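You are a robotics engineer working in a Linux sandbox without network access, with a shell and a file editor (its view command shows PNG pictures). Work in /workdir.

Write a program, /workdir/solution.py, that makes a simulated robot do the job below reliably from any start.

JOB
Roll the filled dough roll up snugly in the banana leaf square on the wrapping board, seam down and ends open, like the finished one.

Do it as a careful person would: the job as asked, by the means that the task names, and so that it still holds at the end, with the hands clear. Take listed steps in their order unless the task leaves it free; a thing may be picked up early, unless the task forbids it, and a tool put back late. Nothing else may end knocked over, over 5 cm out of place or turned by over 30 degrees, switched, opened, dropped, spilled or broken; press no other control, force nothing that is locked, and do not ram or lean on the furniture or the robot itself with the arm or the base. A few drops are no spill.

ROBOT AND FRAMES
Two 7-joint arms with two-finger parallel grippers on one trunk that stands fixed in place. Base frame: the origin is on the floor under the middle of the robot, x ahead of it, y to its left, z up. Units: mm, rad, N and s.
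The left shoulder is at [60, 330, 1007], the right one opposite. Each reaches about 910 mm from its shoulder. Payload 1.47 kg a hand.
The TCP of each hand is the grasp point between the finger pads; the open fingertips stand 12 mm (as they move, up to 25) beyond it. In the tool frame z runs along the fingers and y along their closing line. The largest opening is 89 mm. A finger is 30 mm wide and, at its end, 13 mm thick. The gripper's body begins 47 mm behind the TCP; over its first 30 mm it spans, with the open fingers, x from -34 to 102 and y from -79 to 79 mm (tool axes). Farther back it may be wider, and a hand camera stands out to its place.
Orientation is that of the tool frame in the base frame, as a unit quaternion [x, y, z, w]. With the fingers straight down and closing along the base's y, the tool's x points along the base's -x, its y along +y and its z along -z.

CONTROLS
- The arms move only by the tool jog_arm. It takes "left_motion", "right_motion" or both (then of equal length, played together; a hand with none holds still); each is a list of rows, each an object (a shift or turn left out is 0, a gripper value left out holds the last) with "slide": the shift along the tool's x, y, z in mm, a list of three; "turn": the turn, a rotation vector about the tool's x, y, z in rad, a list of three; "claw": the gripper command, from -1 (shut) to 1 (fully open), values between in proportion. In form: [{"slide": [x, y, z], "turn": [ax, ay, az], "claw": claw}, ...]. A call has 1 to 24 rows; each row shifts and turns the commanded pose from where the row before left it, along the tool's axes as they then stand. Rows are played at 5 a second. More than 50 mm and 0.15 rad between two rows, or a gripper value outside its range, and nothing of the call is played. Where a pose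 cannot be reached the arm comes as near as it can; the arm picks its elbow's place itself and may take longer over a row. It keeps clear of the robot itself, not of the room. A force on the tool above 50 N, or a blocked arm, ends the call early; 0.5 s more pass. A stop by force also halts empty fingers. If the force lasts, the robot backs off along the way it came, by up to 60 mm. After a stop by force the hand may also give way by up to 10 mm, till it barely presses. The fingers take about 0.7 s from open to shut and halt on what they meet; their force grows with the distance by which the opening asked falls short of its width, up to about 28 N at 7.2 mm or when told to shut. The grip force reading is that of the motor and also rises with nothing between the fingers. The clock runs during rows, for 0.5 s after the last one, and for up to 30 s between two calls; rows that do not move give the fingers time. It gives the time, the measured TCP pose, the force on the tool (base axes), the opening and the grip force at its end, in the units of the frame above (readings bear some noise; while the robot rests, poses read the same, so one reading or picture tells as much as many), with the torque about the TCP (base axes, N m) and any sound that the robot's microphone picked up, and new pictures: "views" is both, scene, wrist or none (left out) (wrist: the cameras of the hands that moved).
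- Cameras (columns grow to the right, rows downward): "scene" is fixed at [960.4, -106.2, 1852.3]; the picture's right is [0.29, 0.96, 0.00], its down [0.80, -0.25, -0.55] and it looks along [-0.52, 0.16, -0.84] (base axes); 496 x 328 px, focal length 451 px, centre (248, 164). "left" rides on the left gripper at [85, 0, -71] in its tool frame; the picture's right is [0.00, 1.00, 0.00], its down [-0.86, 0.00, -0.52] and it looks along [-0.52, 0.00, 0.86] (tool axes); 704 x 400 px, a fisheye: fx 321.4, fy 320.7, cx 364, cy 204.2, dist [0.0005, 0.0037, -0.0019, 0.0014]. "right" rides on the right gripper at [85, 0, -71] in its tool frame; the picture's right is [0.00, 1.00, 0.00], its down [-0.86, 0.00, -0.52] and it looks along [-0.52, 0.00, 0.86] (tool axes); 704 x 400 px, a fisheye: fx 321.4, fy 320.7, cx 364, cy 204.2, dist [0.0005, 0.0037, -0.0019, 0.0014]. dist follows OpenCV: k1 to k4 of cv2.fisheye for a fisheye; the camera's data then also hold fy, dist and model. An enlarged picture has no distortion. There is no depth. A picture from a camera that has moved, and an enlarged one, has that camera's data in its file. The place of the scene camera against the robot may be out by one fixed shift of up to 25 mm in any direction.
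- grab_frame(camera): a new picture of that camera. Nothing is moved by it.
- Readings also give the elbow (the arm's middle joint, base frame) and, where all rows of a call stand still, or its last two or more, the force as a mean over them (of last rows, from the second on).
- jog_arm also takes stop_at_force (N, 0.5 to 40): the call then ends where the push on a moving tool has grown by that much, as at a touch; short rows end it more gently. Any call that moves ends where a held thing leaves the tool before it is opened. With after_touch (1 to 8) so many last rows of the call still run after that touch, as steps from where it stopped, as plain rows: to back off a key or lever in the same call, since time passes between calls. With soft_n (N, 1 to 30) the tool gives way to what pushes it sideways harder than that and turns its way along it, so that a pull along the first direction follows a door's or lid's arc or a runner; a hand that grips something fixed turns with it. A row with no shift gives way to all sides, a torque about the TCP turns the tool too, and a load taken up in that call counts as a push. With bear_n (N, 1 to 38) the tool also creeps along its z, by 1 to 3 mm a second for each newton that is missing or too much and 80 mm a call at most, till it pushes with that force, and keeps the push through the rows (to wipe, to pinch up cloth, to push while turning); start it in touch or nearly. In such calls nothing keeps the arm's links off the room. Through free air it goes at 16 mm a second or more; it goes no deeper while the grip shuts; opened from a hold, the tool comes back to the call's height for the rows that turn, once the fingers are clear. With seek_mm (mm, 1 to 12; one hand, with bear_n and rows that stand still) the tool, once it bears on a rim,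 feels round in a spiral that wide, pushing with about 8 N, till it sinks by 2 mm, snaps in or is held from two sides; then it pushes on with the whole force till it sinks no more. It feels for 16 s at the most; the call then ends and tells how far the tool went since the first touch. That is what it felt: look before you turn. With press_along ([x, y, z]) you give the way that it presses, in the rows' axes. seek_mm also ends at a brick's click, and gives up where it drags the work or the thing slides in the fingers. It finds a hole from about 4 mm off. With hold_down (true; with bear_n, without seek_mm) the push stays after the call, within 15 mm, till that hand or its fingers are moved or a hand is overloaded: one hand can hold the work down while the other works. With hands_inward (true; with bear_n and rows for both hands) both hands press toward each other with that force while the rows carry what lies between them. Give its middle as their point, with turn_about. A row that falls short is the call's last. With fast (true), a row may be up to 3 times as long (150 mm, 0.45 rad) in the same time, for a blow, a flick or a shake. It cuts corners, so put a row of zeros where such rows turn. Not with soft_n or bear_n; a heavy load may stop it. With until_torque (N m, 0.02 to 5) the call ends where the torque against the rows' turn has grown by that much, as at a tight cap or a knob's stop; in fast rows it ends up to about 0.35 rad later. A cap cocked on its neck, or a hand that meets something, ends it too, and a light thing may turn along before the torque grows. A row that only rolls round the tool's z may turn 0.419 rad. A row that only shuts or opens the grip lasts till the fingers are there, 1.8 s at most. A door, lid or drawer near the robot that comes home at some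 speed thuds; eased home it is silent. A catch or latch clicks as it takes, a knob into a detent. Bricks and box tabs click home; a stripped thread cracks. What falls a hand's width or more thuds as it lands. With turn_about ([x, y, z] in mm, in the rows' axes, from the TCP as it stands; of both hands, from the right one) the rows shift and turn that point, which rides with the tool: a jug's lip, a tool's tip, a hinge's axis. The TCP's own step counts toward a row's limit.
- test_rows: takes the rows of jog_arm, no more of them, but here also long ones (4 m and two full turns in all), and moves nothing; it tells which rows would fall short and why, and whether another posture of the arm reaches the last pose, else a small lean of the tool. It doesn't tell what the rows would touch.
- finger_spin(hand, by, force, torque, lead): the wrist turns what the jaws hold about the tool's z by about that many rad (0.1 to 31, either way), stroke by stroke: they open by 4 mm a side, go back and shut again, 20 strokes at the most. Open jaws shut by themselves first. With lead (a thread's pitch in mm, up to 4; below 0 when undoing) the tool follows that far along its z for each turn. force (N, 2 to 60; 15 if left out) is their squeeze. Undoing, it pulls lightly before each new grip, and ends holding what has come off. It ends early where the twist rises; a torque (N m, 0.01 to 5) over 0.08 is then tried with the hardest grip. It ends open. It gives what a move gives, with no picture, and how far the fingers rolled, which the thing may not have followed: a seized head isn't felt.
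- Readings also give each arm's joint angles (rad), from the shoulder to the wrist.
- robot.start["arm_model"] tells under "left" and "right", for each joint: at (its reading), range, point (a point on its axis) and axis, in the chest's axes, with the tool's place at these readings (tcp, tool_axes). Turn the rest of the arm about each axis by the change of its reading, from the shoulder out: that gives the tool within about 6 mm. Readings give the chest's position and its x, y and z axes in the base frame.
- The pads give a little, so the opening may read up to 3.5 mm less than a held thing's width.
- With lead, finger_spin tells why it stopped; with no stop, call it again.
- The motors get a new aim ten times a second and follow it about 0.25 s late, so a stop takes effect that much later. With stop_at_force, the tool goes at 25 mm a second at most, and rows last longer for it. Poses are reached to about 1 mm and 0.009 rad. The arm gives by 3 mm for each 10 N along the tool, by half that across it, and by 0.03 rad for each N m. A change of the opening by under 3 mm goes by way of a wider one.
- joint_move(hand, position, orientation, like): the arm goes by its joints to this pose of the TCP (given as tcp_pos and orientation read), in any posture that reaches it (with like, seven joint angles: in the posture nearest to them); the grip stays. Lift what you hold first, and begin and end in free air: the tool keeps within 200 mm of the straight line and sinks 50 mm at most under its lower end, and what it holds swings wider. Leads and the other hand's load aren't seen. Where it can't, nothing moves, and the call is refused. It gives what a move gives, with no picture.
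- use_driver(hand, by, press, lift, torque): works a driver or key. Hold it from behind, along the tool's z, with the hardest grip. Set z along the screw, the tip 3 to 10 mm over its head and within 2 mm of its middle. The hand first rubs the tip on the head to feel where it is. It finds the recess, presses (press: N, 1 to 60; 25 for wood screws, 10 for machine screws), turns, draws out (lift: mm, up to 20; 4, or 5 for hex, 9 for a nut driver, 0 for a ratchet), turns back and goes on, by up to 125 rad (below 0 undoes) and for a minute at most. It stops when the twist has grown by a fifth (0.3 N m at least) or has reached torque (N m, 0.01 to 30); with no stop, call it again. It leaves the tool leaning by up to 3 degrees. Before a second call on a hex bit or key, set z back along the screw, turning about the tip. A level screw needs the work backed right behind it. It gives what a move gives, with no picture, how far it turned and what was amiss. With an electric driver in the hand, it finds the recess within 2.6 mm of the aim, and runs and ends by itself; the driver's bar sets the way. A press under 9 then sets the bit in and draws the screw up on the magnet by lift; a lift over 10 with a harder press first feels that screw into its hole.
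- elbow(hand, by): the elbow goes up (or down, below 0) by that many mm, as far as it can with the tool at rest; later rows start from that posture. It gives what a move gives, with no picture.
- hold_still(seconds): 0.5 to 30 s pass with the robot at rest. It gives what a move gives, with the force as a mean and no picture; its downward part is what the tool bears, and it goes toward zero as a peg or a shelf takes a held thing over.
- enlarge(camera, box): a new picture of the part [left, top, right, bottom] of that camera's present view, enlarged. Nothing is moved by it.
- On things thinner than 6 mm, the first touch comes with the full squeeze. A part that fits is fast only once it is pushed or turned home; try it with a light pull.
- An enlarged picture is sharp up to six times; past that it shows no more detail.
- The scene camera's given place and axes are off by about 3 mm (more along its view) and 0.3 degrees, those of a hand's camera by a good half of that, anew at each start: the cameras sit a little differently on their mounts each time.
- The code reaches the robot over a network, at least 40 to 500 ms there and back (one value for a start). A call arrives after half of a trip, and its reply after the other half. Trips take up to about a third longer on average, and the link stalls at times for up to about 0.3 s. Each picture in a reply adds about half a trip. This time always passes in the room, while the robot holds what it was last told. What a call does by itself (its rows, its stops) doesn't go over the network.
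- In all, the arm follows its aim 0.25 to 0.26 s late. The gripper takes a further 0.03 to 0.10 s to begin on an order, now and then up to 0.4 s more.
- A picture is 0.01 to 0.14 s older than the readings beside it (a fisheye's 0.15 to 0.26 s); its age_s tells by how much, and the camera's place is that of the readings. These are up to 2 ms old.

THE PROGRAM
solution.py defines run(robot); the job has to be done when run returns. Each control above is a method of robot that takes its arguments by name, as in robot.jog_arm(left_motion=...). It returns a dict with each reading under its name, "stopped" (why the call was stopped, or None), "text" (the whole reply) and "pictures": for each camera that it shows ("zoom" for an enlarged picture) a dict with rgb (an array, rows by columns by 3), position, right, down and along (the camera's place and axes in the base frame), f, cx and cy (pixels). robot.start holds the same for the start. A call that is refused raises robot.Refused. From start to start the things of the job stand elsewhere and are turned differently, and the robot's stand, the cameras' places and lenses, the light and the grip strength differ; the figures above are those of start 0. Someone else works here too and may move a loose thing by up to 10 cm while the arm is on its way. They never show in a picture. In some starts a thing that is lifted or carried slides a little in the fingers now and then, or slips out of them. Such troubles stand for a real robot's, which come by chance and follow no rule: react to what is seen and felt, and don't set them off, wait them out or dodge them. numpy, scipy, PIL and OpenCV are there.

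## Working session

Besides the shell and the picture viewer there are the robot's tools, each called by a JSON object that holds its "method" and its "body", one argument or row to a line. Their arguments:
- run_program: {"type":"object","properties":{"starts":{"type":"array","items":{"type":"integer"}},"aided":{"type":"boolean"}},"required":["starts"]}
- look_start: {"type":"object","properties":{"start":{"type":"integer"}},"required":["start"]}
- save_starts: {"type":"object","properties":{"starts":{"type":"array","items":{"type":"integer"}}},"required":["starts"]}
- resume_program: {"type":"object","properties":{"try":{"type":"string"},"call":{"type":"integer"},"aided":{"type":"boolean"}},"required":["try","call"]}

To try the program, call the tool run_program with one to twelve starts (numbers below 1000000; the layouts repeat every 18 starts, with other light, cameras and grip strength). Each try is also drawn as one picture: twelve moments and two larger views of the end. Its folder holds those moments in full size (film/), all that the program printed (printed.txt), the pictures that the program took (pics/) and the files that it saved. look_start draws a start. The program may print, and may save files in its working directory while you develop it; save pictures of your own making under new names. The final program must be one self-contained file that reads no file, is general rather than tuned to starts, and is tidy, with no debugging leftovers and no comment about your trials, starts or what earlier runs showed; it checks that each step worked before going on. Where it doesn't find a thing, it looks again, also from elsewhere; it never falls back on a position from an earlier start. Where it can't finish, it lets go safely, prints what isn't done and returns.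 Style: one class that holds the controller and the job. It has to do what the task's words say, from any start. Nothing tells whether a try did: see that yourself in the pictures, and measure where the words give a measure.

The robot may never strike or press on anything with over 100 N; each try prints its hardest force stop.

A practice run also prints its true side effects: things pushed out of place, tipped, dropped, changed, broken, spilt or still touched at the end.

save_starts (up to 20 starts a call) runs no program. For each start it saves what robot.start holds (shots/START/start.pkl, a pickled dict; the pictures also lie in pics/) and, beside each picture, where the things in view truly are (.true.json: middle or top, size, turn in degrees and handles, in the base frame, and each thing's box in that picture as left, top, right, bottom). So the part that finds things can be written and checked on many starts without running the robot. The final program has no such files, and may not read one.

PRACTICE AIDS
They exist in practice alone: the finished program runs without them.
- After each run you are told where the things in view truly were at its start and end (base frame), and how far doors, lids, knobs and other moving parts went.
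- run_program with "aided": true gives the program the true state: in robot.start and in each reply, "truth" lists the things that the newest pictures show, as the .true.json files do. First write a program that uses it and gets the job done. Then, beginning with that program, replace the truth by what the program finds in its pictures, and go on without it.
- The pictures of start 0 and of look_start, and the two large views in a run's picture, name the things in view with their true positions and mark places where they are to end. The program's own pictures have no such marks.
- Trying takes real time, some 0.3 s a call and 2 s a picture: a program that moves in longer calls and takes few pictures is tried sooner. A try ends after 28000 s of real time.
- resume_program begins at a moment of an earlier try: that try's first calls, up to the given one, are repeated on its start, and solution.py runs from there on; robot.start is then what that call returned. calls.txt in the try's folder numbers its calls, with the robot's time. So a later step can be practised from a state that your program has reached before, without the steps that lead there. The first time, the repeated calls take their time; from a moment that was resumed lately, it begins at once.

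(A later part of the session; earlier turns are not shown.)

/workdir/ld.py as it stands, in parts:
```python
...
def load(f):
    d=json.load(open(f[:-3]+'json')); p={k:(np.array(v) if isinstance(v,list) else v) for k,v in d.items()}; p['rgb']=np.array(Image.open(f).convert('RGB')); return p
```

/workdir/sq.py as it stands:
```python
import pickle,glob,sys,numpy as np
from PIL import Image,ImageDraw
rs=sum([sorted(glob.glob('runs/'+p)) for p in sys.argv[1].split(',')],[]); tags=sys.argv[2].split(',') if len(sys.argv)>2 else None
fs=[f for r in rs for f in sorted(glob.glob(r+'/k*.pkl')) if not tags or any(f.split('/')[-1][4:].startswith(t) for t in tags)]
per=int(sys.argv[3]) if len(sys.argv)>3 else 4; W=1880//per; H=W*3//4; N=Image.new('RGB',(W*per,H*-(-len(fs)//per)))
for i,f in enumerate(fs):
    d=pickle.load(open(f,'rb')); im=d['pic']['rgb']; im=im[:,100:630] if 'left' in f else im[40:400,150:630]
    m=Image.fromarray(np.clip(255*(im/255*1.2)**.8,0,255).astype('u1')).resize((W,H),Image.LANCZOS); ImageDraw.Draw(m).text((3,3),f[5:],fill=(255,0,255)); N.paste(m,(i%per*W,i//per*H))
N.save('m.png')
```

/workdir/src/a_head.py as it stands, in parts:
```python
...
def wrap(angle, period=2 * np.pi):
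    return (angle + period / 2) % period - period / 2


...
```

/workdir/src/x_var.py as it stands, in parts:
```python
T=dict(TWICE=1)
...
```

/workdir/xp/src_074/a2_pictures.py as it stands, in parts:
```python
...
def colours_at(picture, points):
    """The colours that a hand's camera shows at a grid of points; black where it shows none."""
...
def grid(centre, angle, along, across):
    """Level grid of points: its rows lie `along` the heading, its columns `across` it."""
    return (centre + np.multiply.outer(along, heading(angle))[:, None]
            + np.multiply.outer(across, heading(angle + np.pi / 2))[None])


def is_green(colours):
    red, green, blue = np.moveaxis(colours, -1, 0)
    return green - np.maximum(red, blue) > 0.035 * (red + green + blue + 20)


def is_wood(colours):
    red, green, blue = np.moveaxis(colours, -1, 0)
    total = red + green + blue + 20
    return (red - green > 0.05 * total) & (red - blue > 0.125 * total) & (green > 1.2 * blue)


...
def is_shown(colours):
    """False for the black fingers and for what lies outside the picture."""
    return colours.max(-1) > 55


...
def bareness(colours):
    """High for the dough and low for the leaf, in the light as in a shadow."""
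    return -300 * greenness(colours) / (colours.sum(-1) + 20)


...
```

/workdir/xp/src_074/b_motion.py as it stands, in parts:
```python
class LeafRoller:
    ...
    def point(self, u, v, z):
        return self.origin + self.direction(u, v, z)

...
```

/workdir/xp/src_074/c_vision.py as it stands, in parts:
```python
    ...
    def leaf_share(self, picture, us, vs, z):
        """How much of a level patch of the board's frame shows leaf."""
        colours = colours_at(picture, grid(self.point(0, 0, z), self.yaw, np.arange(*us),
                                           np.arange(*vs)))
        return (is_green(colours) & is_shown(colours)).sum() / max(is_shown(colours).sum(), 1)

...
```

View /workdir/m.png

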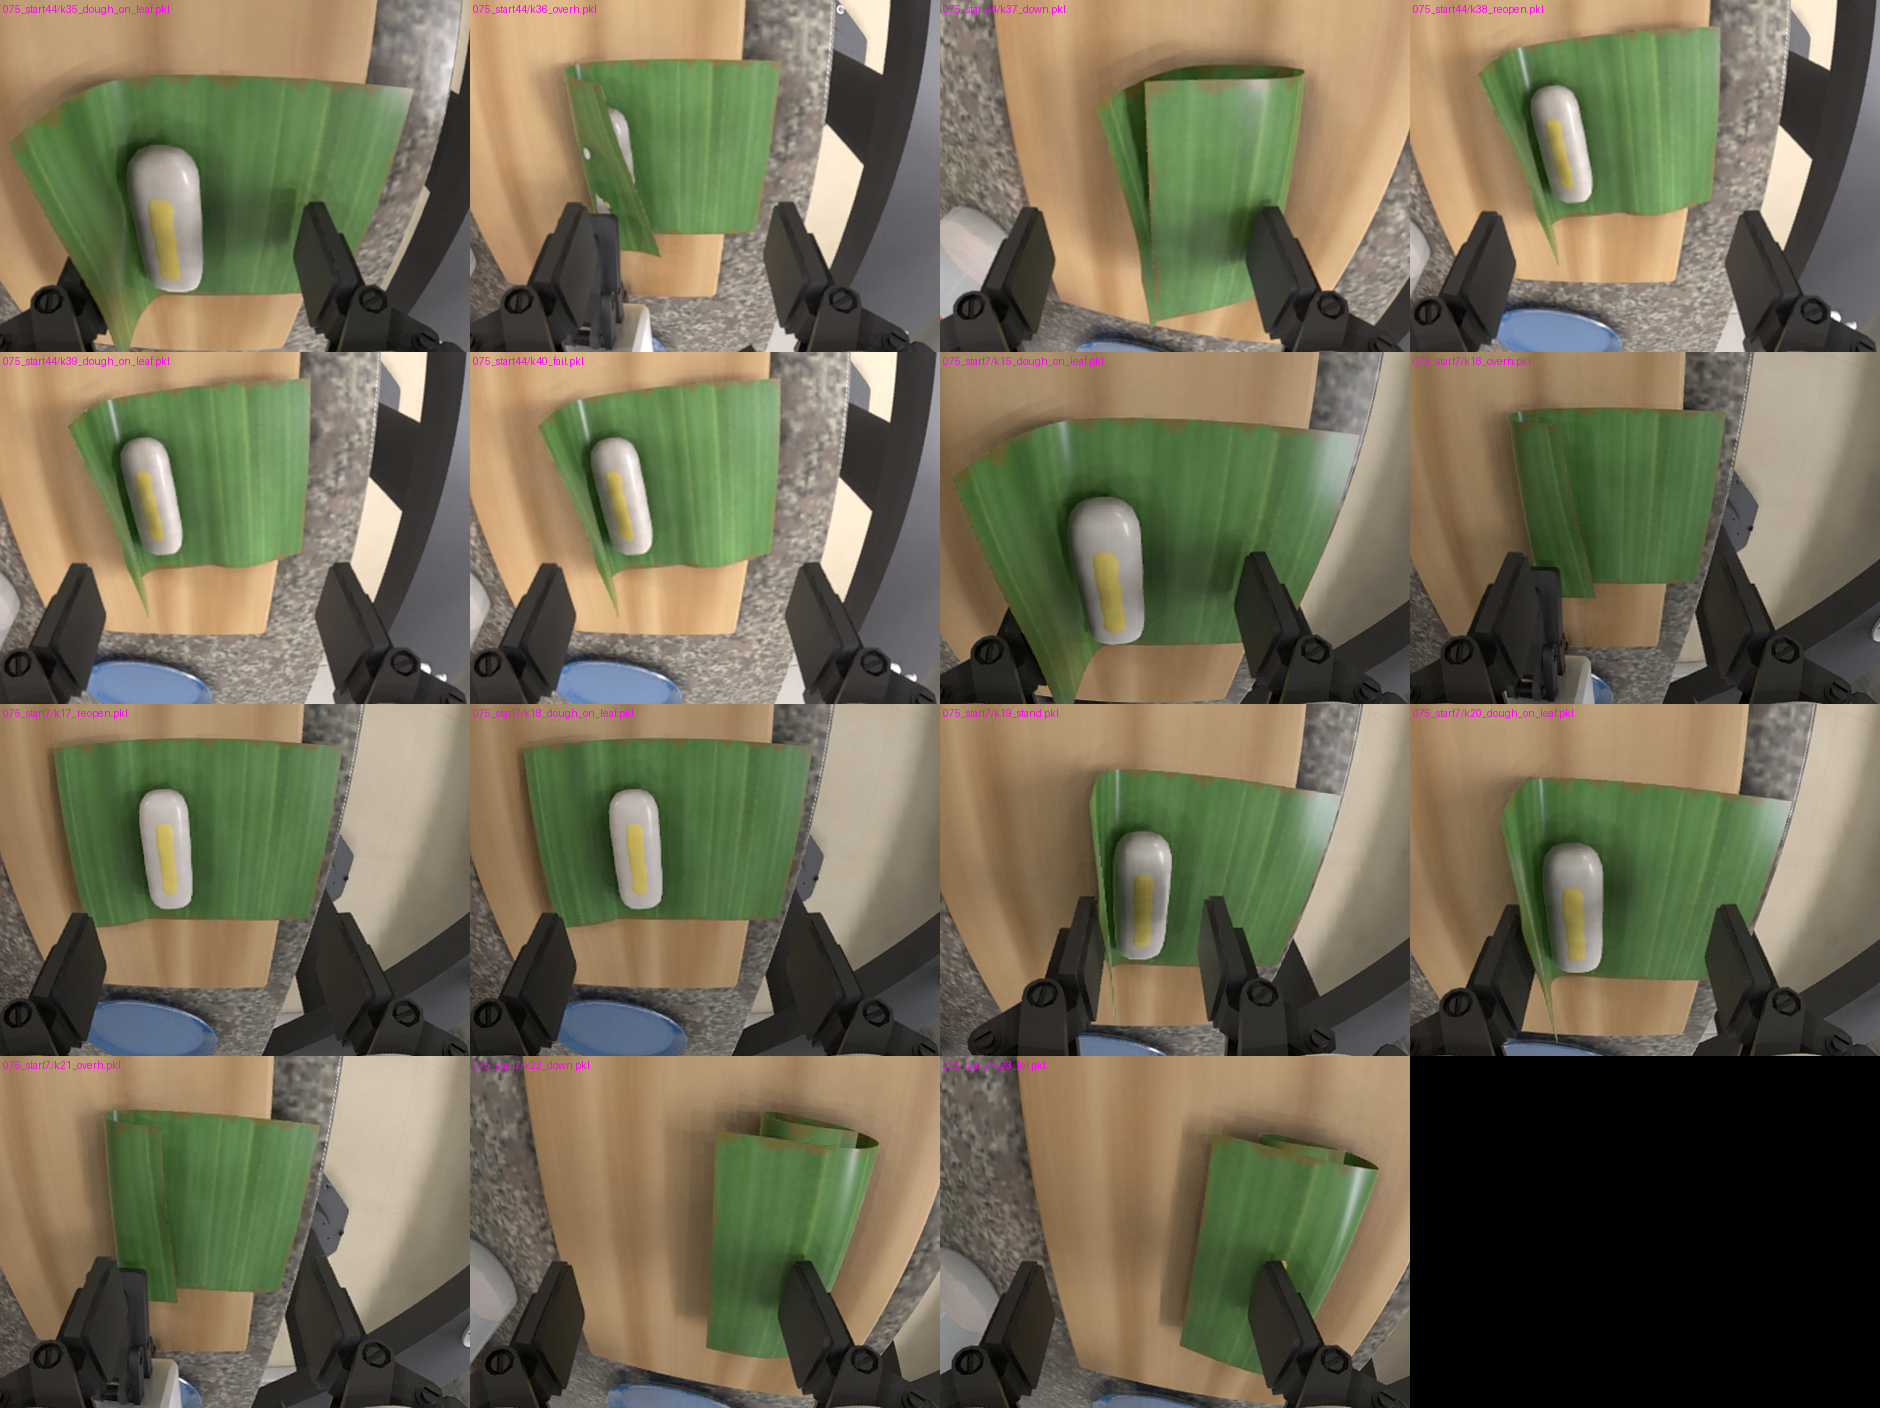

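```bash
cd /workdir; cat lf.py; cat > ck.py <<'E'
import pickle,glob,numpy as np,solution as S
o=S.LeafRoller.__new__(S.LeafRoller)
for f in sorted(glob.glob('runs/07[1-5]*/k*overh.pkl')):
    d=pickle.load(open(f,'rb')); o.origin,o.yaw=d['origin'],d['yaw']; c=d['c']; p=d['pic']
    t=d['truth'].get('banana leaf square')
    def sh(us,vs,z):
        col=S.colours_at(p,S.grid(o.point(0,0,z),o.yaw,np.arange(*us),np.arange(*vs)))
        return '%.2f(%.2f)'%(o.leaf_share(p,us,vs,z),S.is_shown(col).mean())
    col=S.colours_at(p,S.grid(o.point(0,0,12),o.yaw,np.arange(c-16,c+16),np.arange(-40,0)))
    white=((S.bareness(col)>-4)&(col.min(-1)>70)&~S.is_wood(col)).mean()
    print(f[5:],'top',t and int(t['top_z']-818),sh((c-2,c+10),(-32,0),22),sh((c-4,c+6),(-32,0),22),'white %.2f'%white)
E
python3 ck.py
```

```text
import glob,pickle,numpy as np,collections
def st(f):
    d=pickle.load(open(f,'rb')); T=d['truth']; t=T.get('banana leaf square'); g=T.get('filled dough roll')
    if not(t and g): return None
    y=d['yaw']; R=np.array([[np.cos(y),np.sin(y),0],[-np.sin(y),np.cos(y),0],[0,0,1]]); P=sorted([R@(np.array(c)-d['origin']) for c in t['corners']],key=lambda p:p[0])
    D=R@(np.array(g['centre'])-d['origin']); return D[0]-(P[0][0]+P[1][0])/2, D[0], abs(P[0][0]-P[1][0])
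out=[]
for r in sorted(glob.glob('runs/06[0-4]_*')+glob.glob('runs/07[1-9]_*')+glob.glob('runs/05[6-9]_*')):
    g=sorted(glob.glob(r+'/k*.pkl')); i=[k for k,f in enumerate(g) if 'dough_on_leaf' in f]
    if not i or 'survey' not in g[i[0]-1]: continue
    a,b=st(g[i[0]-1]),st(g[i[0]])
    if a and b: out.append((float(round(a[0],1)),float(round(b[0],1)),float(round(a[1],1)),r[5:]))
out.sort()
B=collections.defaultdict(list)
for o in out: B[int(o[0])].append(round(o[1]))
for k in sorted(B): print(k,sorted(B[k]))
print([o for o in out if o[3][:3]>='073'])
071_start1/k10_overh.pkl top 31 0.97(1.00) 1.00(1.00) white 0.09
071_start10/k14_overh.pkl top 34 0.91(1.00) 1.00(1.00) white 0.01
071_start10/k18_overh.pkl top 10 0.07(0.99) 0.00(1.00) white 0.62
071_start10/k21_overh.pkl top 40 0.86(0.99) 1.00(0.92) white 0.15
071_start38/k13_overh.pkl top 33 0.79(0.94) 1.00(0.96) white 0.00
071_start41/k28_overh.pkl top 32 0.82(1.00) 1.00(1.00) white 0.00
071_start44/k12_overh.pkl top 33 0.83(1.00) 1.00(1.00) white 0.00
071_start45/k12_overh.pkl top 30 0.91(1.00) 1.00(1.00) white 0.07
071_start48/k16_overh.pkl top 30 0.86(1.00) 1.00(1.00) white 0.00
071_start49/k12_overh.pkl top 34 0.90(1.00) 1.00(1.00) white 0.00
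071_start50/k20_overh.pkl top 35 0.92(1.00) 1.00(1.00) white 0.21
071_start51/k16_overh.pkl top 28 0.84(0.97) 1.00(0.98) white 0.00
071_start52/k10_overh.pkl top 32 0.92(1.00) 1.00(1.00) white 0.12
071_start53/k11_overh.pkl top 32 0.98(1.00) 1.00(1.00) white 0.13
072_start0/k10_overh.pkl top 33 0.72(1.00) 0.82(1.00) white 0.01
072_start1/k10_overh.pkl top 34 0.92(1.00) 1.00(1.00) white 0.00
072_start1/k15_overh.pkl top 34 0.90(1.00) 1.00(1.00) white 0.01
072_start10/k18_overh.pkl top 32 0.89(1.00) 1.00(1.00) white 0.00
072_start10/k23_overh.pkl top 22 0.00(0.91) 0.00(1.00) white 0.59
072_start10/k27_overh.pkl top 22 0.00(0.90) 0.00(1.00) white 0.59
072_start10/k31_overh.pkl top 23 0.00(0.91) 0.00(1.00) white 0.57
072_start10/k43_overh.pkl top 31 0.74(1.00) 1.00(1.00) white 0.00
072_start12/k10_overh.pkl top 31 0.85(1.00) 1.00(1.00) white 0.01
072_start13/k16_overh.pkl top 33 0.83(1.00) 1.00(1.00) white 0.00
072_start13/k21_overh.pkl top 32 0.91(1.00) 1.00(1.00) white 0.00
072_start14/k14_overh.pkl top 33 0.83(1.00) 1.00(1.00) white 0.00
072_start17/k10_overh.pkl top 33 0.92(1.00) 1.00(1.00) white 0.03
072_start3/k14_overh.pkl top 32 0.91(0.99) 1.00(1.00) white 0.04
072_start3/k19_overh.pkl top 13 0.00(0.92) 0.00(1.00) white 0.68
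072_start3/k23_overh.pkl top 13 0.01(0.94) 0.00(1.00) white 0.69
072_start3/k27_overh.pkl top 13 0.01(0.92) 0.00(1.00) white 0.70
072_start3/k39_overh.pkl top 32 0.94(1.00) 1.00(1.00) white 0.00
072_start3/k45_overh.pkl top 25 0.99(1.00) 0.98(1.00) white 0.21
072_start3/k51_overh.pkl top 27 0.90(1.00) 0.99(1.00) white 0.26
072_start3/k57_overh.pkl top 26 0.91(1.00) 1.00(1.00) white 0.25
072_start48/k10_overh.pkl top 26 0.93(1.00) 1.00(1.00) white 0.00
072_start6/k14_overh.pkl top 31 0.81(0.97) 1.00(0.98) white 0.00
072_start7/k16_overh.pkl top 34 0.74(0.38) 1.00(0.48) white 0.00
072_start9/k12_overh.pkl top 31 0.84(1.00) 1.00(1.00) white 0.00
072_start9/k17_overh.pkl top 31 0.88(1.00) 1.00(1.00) white 0.00
073_start1/k10_overh.pkl top 33 0.92(1.00) 1.00(1.00) white 0.00
073_start1/k16_overh.pkl top 33 0.94(1.00) 1.00(1.00) white 0.00
073_start10/k10_overh.pkl top 33 0.69(1.00) 1.00(1.00) white 0.00
073_start10/k16_overh.pkl top 29 0.87(1.00) 1.00(1.00) white 0.00
073_start13/k23_overh.pkl top 26 0.92(1.00) 1.00(1.00) white 0.00
073_start17/k10_overh.pkl top 33 0.90(0.97) 1.00(0.98) white 0.00
073_start17/k16_overh.pkl top 33 0.84(1.00) 1.00(1.00) white 0.00
073_start2/k10_overh.pkl top 32 0.89(1.00) 1.00(1.00) white 0.00
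073_start3/k10_overh.pkl top 31 0.93(0.99) 1.00(1.00) white 0.00
073_start3/k16_overh.pkl top 27 1.00(1.00) 1.00(1.00) white 0.07
073_start3/k23_overh.pkl top 27 1.00(1.00) 1.00(1.00) white 0.08
073_start48/k10_overh.pkl top 30 0.87(1.00) 1.00(1.00) white 0.00
073_start49/k25_overh.pkl top 30 0.89(1.00) 1.00(1.00) white 0.00
073_start6/k10_overh.pkl top 32 0.72(0.67) 1.00(0.77) white 0.00
073_start7/k16_overh.pkl top 32 0.70(0.03) 1.00(0.03) white 0.00
073_start8/k13_overh.pkl top 29 0.84(1.00) 1.00(1.00) white 0.00
073_start9/k12_overh.pkl top 32 0.83(1.00) 1.00(1.00) white 0.00
073_start9/k18_overh.pkl top 20 0.38(1.00) 0.07(1.00) white 0.59
074_start11/k16_overh.pkl top 30 0.83(1.00) 1.00(1.00) white 0.00
074_start12/k10_overh.pkl top 31 0.75(1.00) 1.00(1.00) white 0.00
074_start13/k16_overh.pkl top 29 0.88(1.00) 1.00(1.00) white 0.00
074_start15/k34_overh.pkl top 31 0.92(1.00) 1.00(1.00) white 0.09
074_start3/k11_overh.pkl top 30 0.87(0.99) 1.00(1.00) white 0.00
074_start3/k17_overh.pkl top 30 0.87(1.00) 1.00(1.00) white 0.00
074_start4/k17_overh.pkl top 30 0.69(0.30) 1.00(0.22) white 0.00
074_start44/k16_overh.pkl top 29 0.89(1.00) 1.00(1.00) white 0.00
074_start5/k17_overh.pkl top 35 0.99(0.33) 1.00(0.59) white 0.00
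074_start6/k18_overh.pkl top 29 0.78(0.78) 1.00(0.87) white 0.00
074_start7/k19_overh.pkl top 33 0.75(0.25) 1.00(0.33) white 0.00
074_start8/k16_overh.pkl top 31 0.84(1.00) 1.00(1.00) white 0.00
074_start9/k20_overh.pkl top 31 0.82(1.00) 1.00(1.00) white 0.00
074_start9/k26_overh.pkl top 30 0.90(1.00) 1.00(1.00) white 0.00
075_start1/k16_overh.pkl top 34 0.96(1.00) 1.00(1.00) white 0.07
075_start11/k16_overh.pkl top 34 0.83(1.00) 1.00(1.00) white 0.00
075_start12/k10_overh.pkl top 34 0.86(1.00) 1.00(1.00) white 0.03
075_start13/k20_overh.pkl top 33 0.92(1.00) 1.00(1.00) white 0.02
075_start15/k22_overh.pkl top 34 0.92(1.00) 1.00(1.00) white 0.17
075_start3/k31_overh.pkl top 32 0.87(0.97) 1.00(0.99) white 0.00
075_start4/k20_overh.pkl top 31 0.79(0.36) 1.00(0.52) white 0.00
075_start44/k36_overh.pkl top 42 0.80(1.00) 0.97(1.00) white 0.16
075_start5/k24_overh.pkl top 28 0.99(0.48) 1.00(0.78) white 0.00
075_start6/k14_overh.pkl top 30 0.85(0.99) 1.00(0.99) white 0.00
075_start7/k16_overh.pkl top 34 0.00(0.02) 1.00(0.00) white 0.00
075_start7/k21_overh.pkl top 32 0.76(0.60) 1.00(0.73) white 0.00
075_start9/k12_overh.pkl top 35 0.92(1.00) 1.00(1.00) white 0.00
```

```bash
cd /workdir; cat > ck2.py <<'E'
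import pickle,glob,sys,numpy as np,solution as S
for r in sorted(sum([glob.glob('runs/'+p) for p in sys.argv[1].split(',')],[])):
    print(r)
    for f in sorted(glob.glob(r+'/k*.pkl')):
        if not('survey' in f or 'lay_dough' in f): continue
        d=pickle.load(open(f,'rb')); T=d['truth']; t=T.get('banana leaf square'); g=T.get('filled dough roll')
        if not(t and g) or d['origin'] is None: continue
        y=d['yaw']; R=np.array([[np.cos(y),np.sin(y),0],[-np.sin(y),np.cos(y),0],[0,0,1]]); P=sorted([R@(np.array(c)-d['origin']) for c in t['corners']],key=lambda p:p[0])
        D=R@(np.array(g['centre'])-d['origin']); e=(P[0]+P[1])/2; a=(P[2]+P[3])/2-e; a[2]=0; a/=np.linalg.norm(a); n=np.array([-a[1],a[0],0]); ang=np.arctan2(a[1],a[0])
        tc=R@(d['tcp'][0]-d['origin'])
        if 'lay' in f: print('     in hand off',((D-tc)@a).round(1),((D-tc)@n).round(1),'z',(D-tc)[2].round(1),'tilt',g['tilt'])
        elif abs((D-e)@n)<60: print('  ',f[-14:-4],'edge',e[:2].round(),'ang %.1f flap %.1f v %.1f skew %.1f tilt %d'%(np.degrees(ang),(D-e)@a,(D-e)@n,np.degrees(S.wrap(np.radians(g['yaw']+90)-y-ang,np.pi)),g['tilt']))
E
python3 ck2.py '075_*'; python3 lf.py
```

```text
runs/075_start1
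     in hand off -0.2 1.1 z -22.2 tilt 10
   k13_survey edge [17. -4.] ang 0.2 flap 54.7 v 1.2 skew 0.1 tilt 1
   k14_survey edge [-21.  -3.] ang -0.1 flap 55.3 v 0.7 skew -0.6 tilt 1
runs/075_start11
     in hand off -0.3 1.1 z -22.7 tilt 8
   k13_survey edge [17. -4.] ang 0.0 flap 57.6 v 0.5 skew -0.5 tilt 1
   k14_survey edge [-21.  -4.] ang -0.0 flap 57.6 v 0.5 skew -0.5 tilt 1
runs/075_start12
     in hand off 0.0 1.0 z -21.6 tilt 2
   k07_survey edge [17. -2.] ang -0.1 flap 57.7 v 0.7 skew 1.2 tilt 8
   k08_survey edge [-20.  -1.] ang -0.2 flap 56.9 v 0.2 skew 1.4 tilt 8
runs/075_start13
     in hand off 0.1 0.7 z -21.5 tilt 7
   k09_survey edge [17. -4.] ang 0.3 flap 59.6 v 1.0 skew -0.3 tilt 4
     in hand off 0.5 0.9 z -21.8 tilt 4
   k13_survey edge [17. -3.] ang 0.3 flap 58.2 v 0.8 skew 0.7 tilt 0
     in hand off 0.2 1.4 z -23.0 tilt 0
   k17_survey edge [17. -5.] ang 1.0 flap 55.6 v 1.0 skew 1.0 tilt 9
   k18_survey edge [-19.  -6.] ang 1.2 flap 55.2 v 1.7 skew 0.7 tilt 9
runs/075_start15
     in hand off 0.7 -0.5 z -14.4 tilt 4
   k07_survey edge [18. -2.] ang -0.2 flap 90.8 v 4.9 skew 3.3 tilt 2
   k08_survey edge [18. -2.] ang -0.1 flap 90.8 v 4.9 skew 3.3 tilt 2
     in hand off -0.6 1.6 z -23.2 tilt 2
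   k12_survey edge [18. -3.] ang 0.6 flap 57.8 v 1.7 skew 0.5 tilt 2
   k15_survey edge [17. -3.] ang 0.6 flap 58.8 v -0.0 skew 1.5 tilt 4
     in hand off -0.2 2.3 z -23.4 tilt 4
   k19_survey edge [17. -2.] ang 0.2 flap 57.4 v 1.1 skew -0.1 tilt 9
   k20_survey edge [-19.  -3.] ang 0.6 flap 56.1 v 1.5 skew 0.5 tilt 9
runs/075_start3
     in hand off -0.3 1.9 z -21.2 tilt 9
   k12_survey edge [17. -3.] ang 0.1 flap 53.7 v -0.4 skew -1.2 tilt 4
     in hand off -0.0 2.5 z -23.1 tilt 5
   k16_survey edge [18. -3.] ang -0.1 flap 53.8 v 0.5 skew 0.1 tilt 1
     in hand off -0.6 0.8 z -21.8 tilt 2
   k20_survey edge [17. -3.] ang 0.1 flap 59.1 v 1.9 skew 0.8 tilt 4
     in hand off -0.5 1.2 z -23.2 tilt 4
   k24_survey edge [16. -3.] ang 0.4 flap 53.8 v 0.7 skew -0.5 tilt 1
     in hand off -0.3 2.1 z -21.4 tilt 1
   k28_survey edge [17. -3.] ang 0.8 flap 56.0 v 2.4 skew 1.1 tilt 10
   k29_survey edge [-20.  -2.] ang -0.8 flap 55.9 v 2.4 skew 1.6 tilt 10
runs/075_start4
     in hand off -3.3 -0.6 z -13.9 tilt 3
     in hand off -3.2 -0.3 z -14.6 tilt 3
   k08_survey edge [18. -5.] ang 0.2 flap 83.5 v 0.0 skew 3.1 tilt 7
   k09_survey edge [17. -5.] ang 0.1 flap 83.5 v 0.0 skew 3.1 tilt 7
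     in hand off -0.3 1.5 z -22.3 tilt 7
   k13_survey edge [17. -5.] ang 0.2 flap 54.2 v 2.9 skew -0.1 tilt 1
     in hand off 0.3 1.6 z -22.9 tilt 1
   k17_survey edge [17. -5.] ang 0.9 flap 58.4 v 2.8 skew 1.2 tilt 8
   k18_survey edge [-20.  -4.] ang -0.0 flap 57.7 v 3.1 skew 1.2 tilt 8
runs/075_start44
     in hand off 0.5 -0.6 z -21.5 tilt 7
   k09_survey edge [18. -3.] ang 0.0 flap 59.2 v -1.6 skew -0.2 tilt 3
     in hand off -0.1 0.7 z -22.3 tilt 3
   k13_survey edge [18. -3.] ang -0.0 flap 58.0 v 2.4 skew 0.8 tilt 0
     in hand off -0.4 1.7 z -22.7 tilt 0
   k17_survey edge [19. -4.] ang 0.4 flap 58.0 v 2.5 skew 0.4 tilt 0
     in hand off 0.1 1.8 z -22.9 tilt 0
   k21_survey edge [19. -4.] ang 1.2 flap 57.5 v 1.2 skew 1.7 tilt 2
     in hand off 0.2 1.6 z -22.4 tilt 2
   k25_survey edge [19. -4.] ang 1.8 flap 58.0 v 1.1 skew 2.1 tilt 4
     in hand off 0.4 1.8 z -22.1 tilt 3
   k29_survey edge [19. -5.] ang 1.9 flap 58.0 v 2.4 skew 1.9 tilt 5
     in hand off 0.5 1.2 z -22.7 tilt 5
   k33_survey edge [19. -5.] ang 2.3 flap 56.5 v 1.0 skew 0.5 tilt 9
   k34_survey edge [-22.  -5.] ang -0.3 flap 57.0 v 1.7 skew 1.2 tilt 9
runs/075_start5
     in hand off 1.0 -0.3 z -11.3 tilt 3
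     in hand off 0.4 -0.8 z -11.7 tilt 3
   k08_survey edge [18. -4.] ang 0.2 flap 90.8 v 0.0 skew 0.1 tilt 4
   k09_survey edge [17. -4.] ang 0.3 flap 90.8 v 0.0 skew 0.1 tilt 4
     in hand off 0.3 2.9 z -22.9 tilt 4
   k13_survey edge [17. -2.] ang 0.3 flap 59.1 v 2.3 skew -0.0 tilt 3
     in hand off 0.1 1.6 z -23.3 tilt 3
   k17_survey edge [17. -2.] ang -0.8 flap 58.9 v 2.7 skew -1.0 tilt 3
     in hand off -0.2 1.0 z -23.1 tilt 2
   k21_survey edge [17. -2.] ang -0.7 flap 58.8 v 1.3 skew 0.0 tilt 1
   k22_survey edge [-21.  -3.] ang 0.9 flap 58.9 v 0.4 skew 0.4 tilt 1
runs/075_start6
     in hand off 0.0 0.0 z -21.9 tilt 7
   k07_survey edge [17. -5.] ang 0.2 flap 54.4 v 1.0 skew 0.8 tilt 7
     in hand off 0.3 0.6 z -21.9 tilt 6
   k11_survey edge [18. -5.] ang -0.5 flap 58.0 v 1.8 skew 0.4 tilt 0
   k12_survey edge [-22.  -6.] ang 0.6 flap 58.7 v 2.1 skew 0.4 tilt 0
runs/075_start7
     in hand off -0.6 2.0 z -24.6 tilt 3
   k09_survey edge [16. -4.] ang 0.2 flap 59.5 v 0.7 skew -0.4 tilt 4
     in hand off -0.0 0.6 z -23.1 tilt 4
   k13_survey edge [17. -3.] ang -0.1 flap 58.3 v -1.4 skew -0.1 tilt 8
   k14_survey edge [-20.  -3.] ang -0.1 flap 56.9 v -1.3 skew -0.1 tilt 8
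runs/075_start9
     in hand off 0.1 2.1 z -22.7 tilt 8
   k09_survey edge [17. -4.] ang -0.2 flap 55.2 v 0.7 skew -0.8 tilt 3
   k10_survey edge [-21.  -5.] ang 0.4 flap 55.2 v 0.9 skew -0.4 tilt 3
53 [91, 92, 92, 92, 93, 96, 96, 96, 96, 96, 96, 97, 97]
54 [90, 90, 90, 91, 91, 91, 91, 92, 92, 92, 92, 92, 92, 92, 92, 92, 92, 92, 93, 93, 93, 95, 96, 96, 96, 96, 97, 97, 97, 98, 98, 98]
55 [90, 90, 90, 91, 91, 92, 92, 92, 92, 92, 92, 93, 93, 93, 93, 96, 96, 96]
56 [90, 91, 91, 91, 92, 92, 92, 93, 93, 93, 93, 93, 96, 96, 96, 97]
57 [90, 90, 90, 90, 90, 90, 90, 90, 90, 91, 91, 91, 91, 91, 91, 92, 92, 92, 92, 92, 92, 92, 92, 92, 93, 93, 93, 96, 97]
58 [90, 90, 90, 90, 90, 91, 91, 91, 92, 92, 92, 92, 92, 92, 93]
59 [85, 86, 90, 90, 91, 91, 91, 92]
60 [85, 85, 85, 90, 90]
61 [86, 88]
[(55.1, 89.8, 34.4, '074_start9'), (55.1, 92.2, 36.6, '075_start13'), (55.1, 92.6, 34.3, '075_start9'), (55.3, 96.4, 34.6, '075_start1'), (55.9, 89.7, 36.9, '074_start3'), (55.9, 91.9, 36.3, '075_start3'), (56.0, 96.4, 36.7, '075_start15'), (56.5, 96.3, 39.0, '074_start15'), (56.9, 91.9, 37.4, '075_start12'), (56.9, 92.2, 36.6, '075_start7'), (57.0, 90.7, 35.5, '075_start44'), (57.2, 91.0, 35.2, '073_start6'), (57.2, 92.0, 37.9, '073_start9'), (57.5, 90.0, 37.4, '073_start7'), (57.5, 90.6, 37.4, '074_start44'), (57.5, 92.3, 37.2, '074_start7'), (57.6, 89.8, 36.8, '075_start11'), (57.7, 92.6, 37.7, '075_start4'), (57.9, 90.1, 38.9, '074_start6'), (58.3, 91.6, 40.3, '073_start2'), (58.4, 90.2, 37.5, '074_start11'), (58.6, 90.7, 36.8, '075_start6'), (58.7, 91.6, 38.3, '073_start49'), (58.9, 92.5, 38.4, '075_start5'), (59.1, 92.0, 40.6, '073_start3'), (59.2, 85.9, 40.6, '073_start48'), (59.4, 85.0, 42.2, '073_start13'), (59.5, 89.8, 39.4, '074_start12'), (59.6, 90.7, 39.9, '073_start1'), (60.1, 89.8, 38.2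, '073_start17'), (60.3, 85.2, 40.1, '074_start13'), (60.4, 85.3, 41.6, '074_start4'), (60.5, 85.4, 40.5, '073_start8'), (60.6, 90.5, 38.5, '074_start5'), (61.2, 87.9, 40.4, '073_start10'), (61.5, 85.6, 40.6, '074_start8')]
```

```bash
cd /workdir; cat > ck.py <<'E'
import pickle,glob,numpy as np,solution as S,collections
o=S.LeafRoller.__new__(S.LeafRoller)
out=collections.defaultdict(list)
for tag in ('overh','down','let','reopen'):
  for f in sorted(glob.glob('runs/07[1-5]*/k*_%s.pkl'%tag)+glob.glob('runs/06[1-3]*/k*_%s.pkl'%tag)):
    d=pickle.load(open(f,'rb')); o.origin,o.yaw=d['origin'],d['yaw']; c=d.get('c'); p=d['pic']
    if c is None: continue
    def sh(us,vs,z):
        col=S.colours_at(p,S.grid(o.point(0,0,z),o.yaw,np.arange(*us),np.arange(*vs)))
        g=S.is_green(col); known=g|S.is_shown(col)
        return round(float(g.sum()/max(known.sum(),1)),2),round(float(o.leaf_share(p,us,vs,z)),2),round(float(known.mean()),2),f[5:]
    if tag=='overh': out['overh'].append(sh((c-4,c+6),(-32,0),22))
    if tag=='down': out['down'].append(sh((c+39,c+46),(-50,-20),20))
    if tag=='let': out['let'].append(sh((c+5,c+20),(-50,-25),15))
    if tag in('let','reopen','overh'): out['open_'+tag].append(sh((0,35),(-55,-20),0))
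for k,v in out.items():
    v.sort(); print(k,len(v),collections.Counter(round(x[0],1) for x in v))
    print('   ',[x for x in v if 0.1<x[0]<0.85 or x[2]<0.8])
E
python3 ck.py
```

```text
overh 108 Counter({1.0: 96, 0.0: 7, 0.8: 2, 0.9: 2, 0.1: 1})
    [(0.82, 0.82, 1.0, '072_start0/k10_overh.pkl')]
open_overh 108 Counter({1.0: 88, 0.9: 18, 0.8: 2})
    [(0.82, 0.76, 0.99, '072_start10/k43_overh.pkl'), (0.82, 0.8, 0.99, '072_start3/k57_overh.pkl')]
down 97 Counter({0.0: 87, 1.0: 9, 0.9: 1})
    []
let 95 Counter({1.0: 90, 0.9: 3, 0.4: 1, 0.7: 1})
    [(0.4, 0.4, 1.0, '061_start10/k23_let.pkl'), (0.67, 0.51, 0.87, '072_start3/k47_let.pkl')]
open_let 95 Counter({0.0: 85, 0.1: 5, 0.9: 2, 1.0: 2, 0.8: 1})
    [(0.11, 0.11, 1.0, '073_start10/k18_let.pkl'), (0.12, 0.12, 1.0, '063_start17/k29_let.pkl'), (0.81, 0.81, 1.0, '072_start3/k53_let.pkl')]
open_reopen 27 Counter({1.0: 16, 0.9: 9, 0.0: 1, 0.8: 1})
    [(0.82, 0.81, 0.99, '072_start3/k54_reopen.pkl')]
```

```bash
cd /workdir; python3 - <<'E'
import pickle,glob,numpy as np
for r in ['074_start8','074_start44','073_start8','073_start10','071_start44']:
    print(r); last=None
    for f in sorted(glob.glob('runs/%s/k*.pkl'%r)):
        d=pickle.load(open(f,'rb')); t=d['truth'].get('starch tub') or d['truth'].get('starch tub lid')
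        if t: print('  ',f.split('/')[-1][:-4],np.round(t['centre'])[:2], end=';')
    print()
E
cat runs/074_start8/printed.txt | cut -c1-150; grep -n joint_move runs/074_start8/calls.txt
```

```text
074_start8
   k00_wide_views [630. -50.];   k01_calibrate [630. -50.];   k02_calibrate [630. -50.];   k03_survey [630. -50.];   k04_locate_dough [630. -50.];   k05_locate_dough [630. -50.];   k06_locate_dough [630. -50.];   k07_locate_dough [630. -50.];   k08_lay_dough [630. -50.];   k09_survey [630. -50.];   k10_locate_dough [630. -50.];   k11_locate_dough [630. -50.];   k12_lay_dough [630. -50.];   k13_survey [630. -50.];   k14_survey [630. -50.];   k15_dough_on_leaf [630. -50.];   k16_overh [630. -50.];   k17_down [630. -50.];   k18_let [630. -50.];   k19_grip [630. -50.];   k20_grip [630. -50.];   k21_hang [630. -50.];   k22_see_roll [641. -56.];   k23_grip [641. -56.];   k24_hang [641. -56.];   k25_see_roll [641. -56.];   k26_see_roll [641. -56.];
074_start44
   k00_wide_views [630. -50.];   k01_calibrate [630. -50.];   k02_calibrate [630. -50.];   k03_survey [630. -50.];   k04_locate_dough [630. -50.];   k05_locate_dough [630. -50.];   k06_locate_dough [630. -50.];   k07_locate_dough [630. -50.];   k08_lay_dough [630. -50.];   k09_survey [630. -50.];   k10_locate_dough [630. -50.];   k11_locate_dough [630. -50.];   k12_lay_dough [630. -50.];   k13_survey [630. -50.];   k14_survey [630. -50.];   k15_dough_on_leaf [630. -50.];   k16_overh [630. -50.];   k17_down [630. -50.];   k18_let [630. -50.];   k19_grip [630. -50.];   k20_grip [630. -50.];   k21_hang [630. -50.];   k22_see_roll [630. -50.];   k23_grip [630. -50.];   k24_hang [630. -50.];   k25_see_roll [630. -50.];   k26_see_roll [630. -50.];
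073_start8
   k00_wide_views [630. -50.];   k01_calibrate [630. -50.];   k02_calibrate [630. -50.];   k03_survey [630. -50.];   k04_locate_dough [630. -50.];   k05_locate_dough [630. -50.];   k06_locate_dough [630. -50.];   k07_locate_dough [630. -50.];   k08_lay_dough [630. -50.];   k09_survey [630. -50.];   k10_survey [630. -50.];   k11_survey [630. -50.];   k12_dough_on_leaf [630. -50.];   k13_overh [630. -50.];   k14_down [630. -50.];   k15_let [630. -50.];   k16_grip [630. -50.];   k17_hang [630. -50.];   k18_see_roll [630. -50.];   k19_grip [630. -50.];   k20_hang [630. -50.];   k21_see_roll [630. -50.];   k22_grip [630. -50.];   k23_hang [630. -50.];   k24_see_roll [630. -50.];   k25_fail [630. -50.];
073_start10
   k00_wide_views [630. -50.];   k01_calibrate [630. -50.];   k02_calibrate [630. -50.];   k03_survey [630. -50.];   k04_locate_dough [630. -50.];   k05_locate_dough [630. -50.];   k06_lay_dough [630. -50.];   k07_survey [630. -50.];   k08_survey [630. -50.];   k09_dough_on_leaf [630. -50.];   k10_overh [630. -50.];   k11_down [630. -50.];   k12_reopen [630. -50.];   k13_dough_on_leaf [630. -50.];   k14_stand [630. -50.];   k15_dough_on_leaf [630. -50.];   k16_overh [630. -50.];   k17_down [630. -50.];   k18_let [630. -50.];   k19_grip [630. -50.];   k20_hang [630. -50.];   k21_see_roll [630. -50.];   k22_see_roll [630. -50.];
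071_start44
   k00_wide_views [630. -50.];   k01_calibrate [630. -50.];   k02_calibrate [630. -50.];   k03_survey [630. -50.];   k04_locate_dough [630. -50.];   k05_locate_dough [630. -50.];   k06_locate_dough [630. -50.];   k07_locate_dough [630. -50.];   k08_lay_dough [630. -50.];   k09_survey [630. -50.];   k10_survey [630. -50.];   k11_dough_on_leaf [630. -50.];   k12_overh [630. -50.];   k13_down [630. -50.];   k14_let [630. -50.];   k15_grip [630. -50.];   k16_hang [630. -50.];   k17_see_roll [630. -50.];   k18_see_roll [630. -50.];
variant {'SHORT_FLAP': 61.0}
cal [-0.9  0.6 -0. ]
nudged
long 85.5 dv -4
overh t194 c 64.8 (-19 -61 -2) (80 -59 11) (-22 53 -2) (78 56 10) top 31 D [64.9 -2.1  9. ] y2 t4
let (42 -61 11) (96 -60 13) (40 54 16) (95 54 11) top 19 D [65.  -3.1  9. ] y2 t3
   w 25.4 16.7
grip   t259 (52 -60 10) (105 -57 2) (43 54 12) (102 55 0) top 24 D [66.9 -2.  10. ] y-1 t22
   hold? False 21.5 5.9 None t 263.4
   lifted False 21.5 5.9
The roll is not well in the hand; gripping it again.
   w 26.4 17.1
grip   t271 (53 -61 7) (101 -55 7) (39 52 13) (96 55 0) top 31 D [65.  -3.1 10. ] y1 t10
   lifted True 26.4 16.6
hang (-60 -61 3) (-24 -58 -8) (-71 53 8) (-23 54 -11) top 27 D [-48.2  -3.5   5. ] y0 t11
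   touch [37. -6.  9.]
roll t321 32..75 (36 -61 11) (78 -60 8) (29 53 15) (73 55 12) top 28 D [52. -4.  9.] y0 t1
The free end has sprung out; turning it under again.
   w 26.0 17.2
grip   t362 (38 -64 6) (85 -58 0) (25 49 13) (72 54 5) top 28 D [52.1 -5.   9. ] y0 t10
   lifted True 26.0 17.2
hang (-60 -63 0) (-20 -59 -11) (-73 50 7) (-31 55 -2) top 22 D [-48.1  -5.5   3. ] y0 t10
roll t409 28..71 (36 -63 12) (75 -60 9) (24 50 13) (70 54 9) top 28 D [51.1 -5.   9. ] y-1 t4
roll t453 28..73 (36 -63 11) (77 -59 10) (25 50 14) (70 54 9) top 26 D [51.1 -5.   9. ] y-1 t4
The roll lies closed on the board, seam down.
4:4 10.8 s joint_move
91:91 181.9 s joint_move
102:102 200.3 s joint_move
158:158 319.0 s joint_move
164:164 330.0 s joint_move
166:166 336.2 s joint_move
197:197 406.9 s joint_move
```

View /workdir/runs/074_start8/film.png

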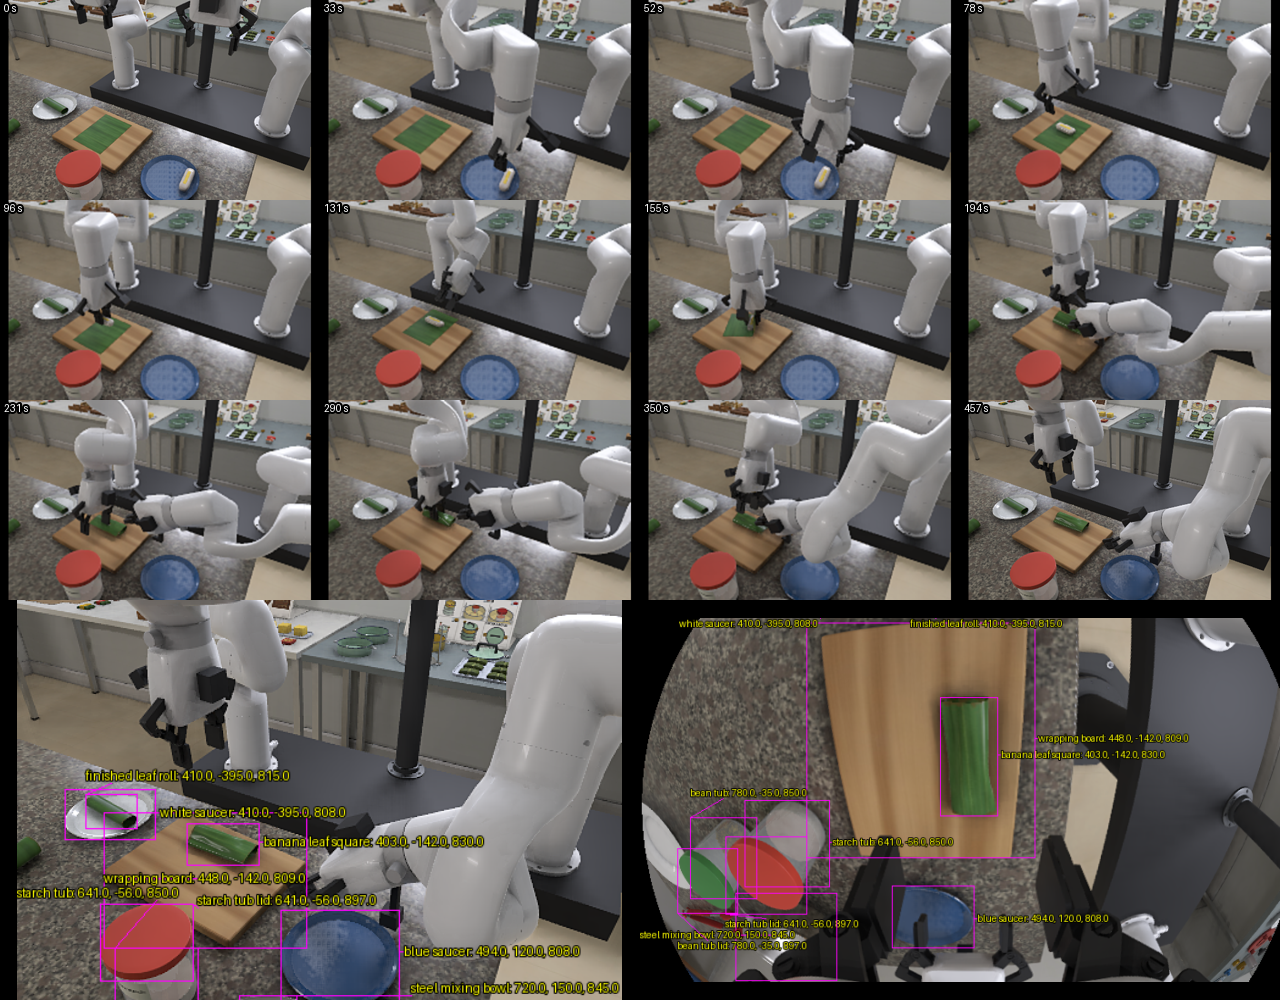

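```bash
cd /workdir; python3 sq.py '075_start15,075_start4,075_start5' lay_dough 4
```

```text
(no output)
```

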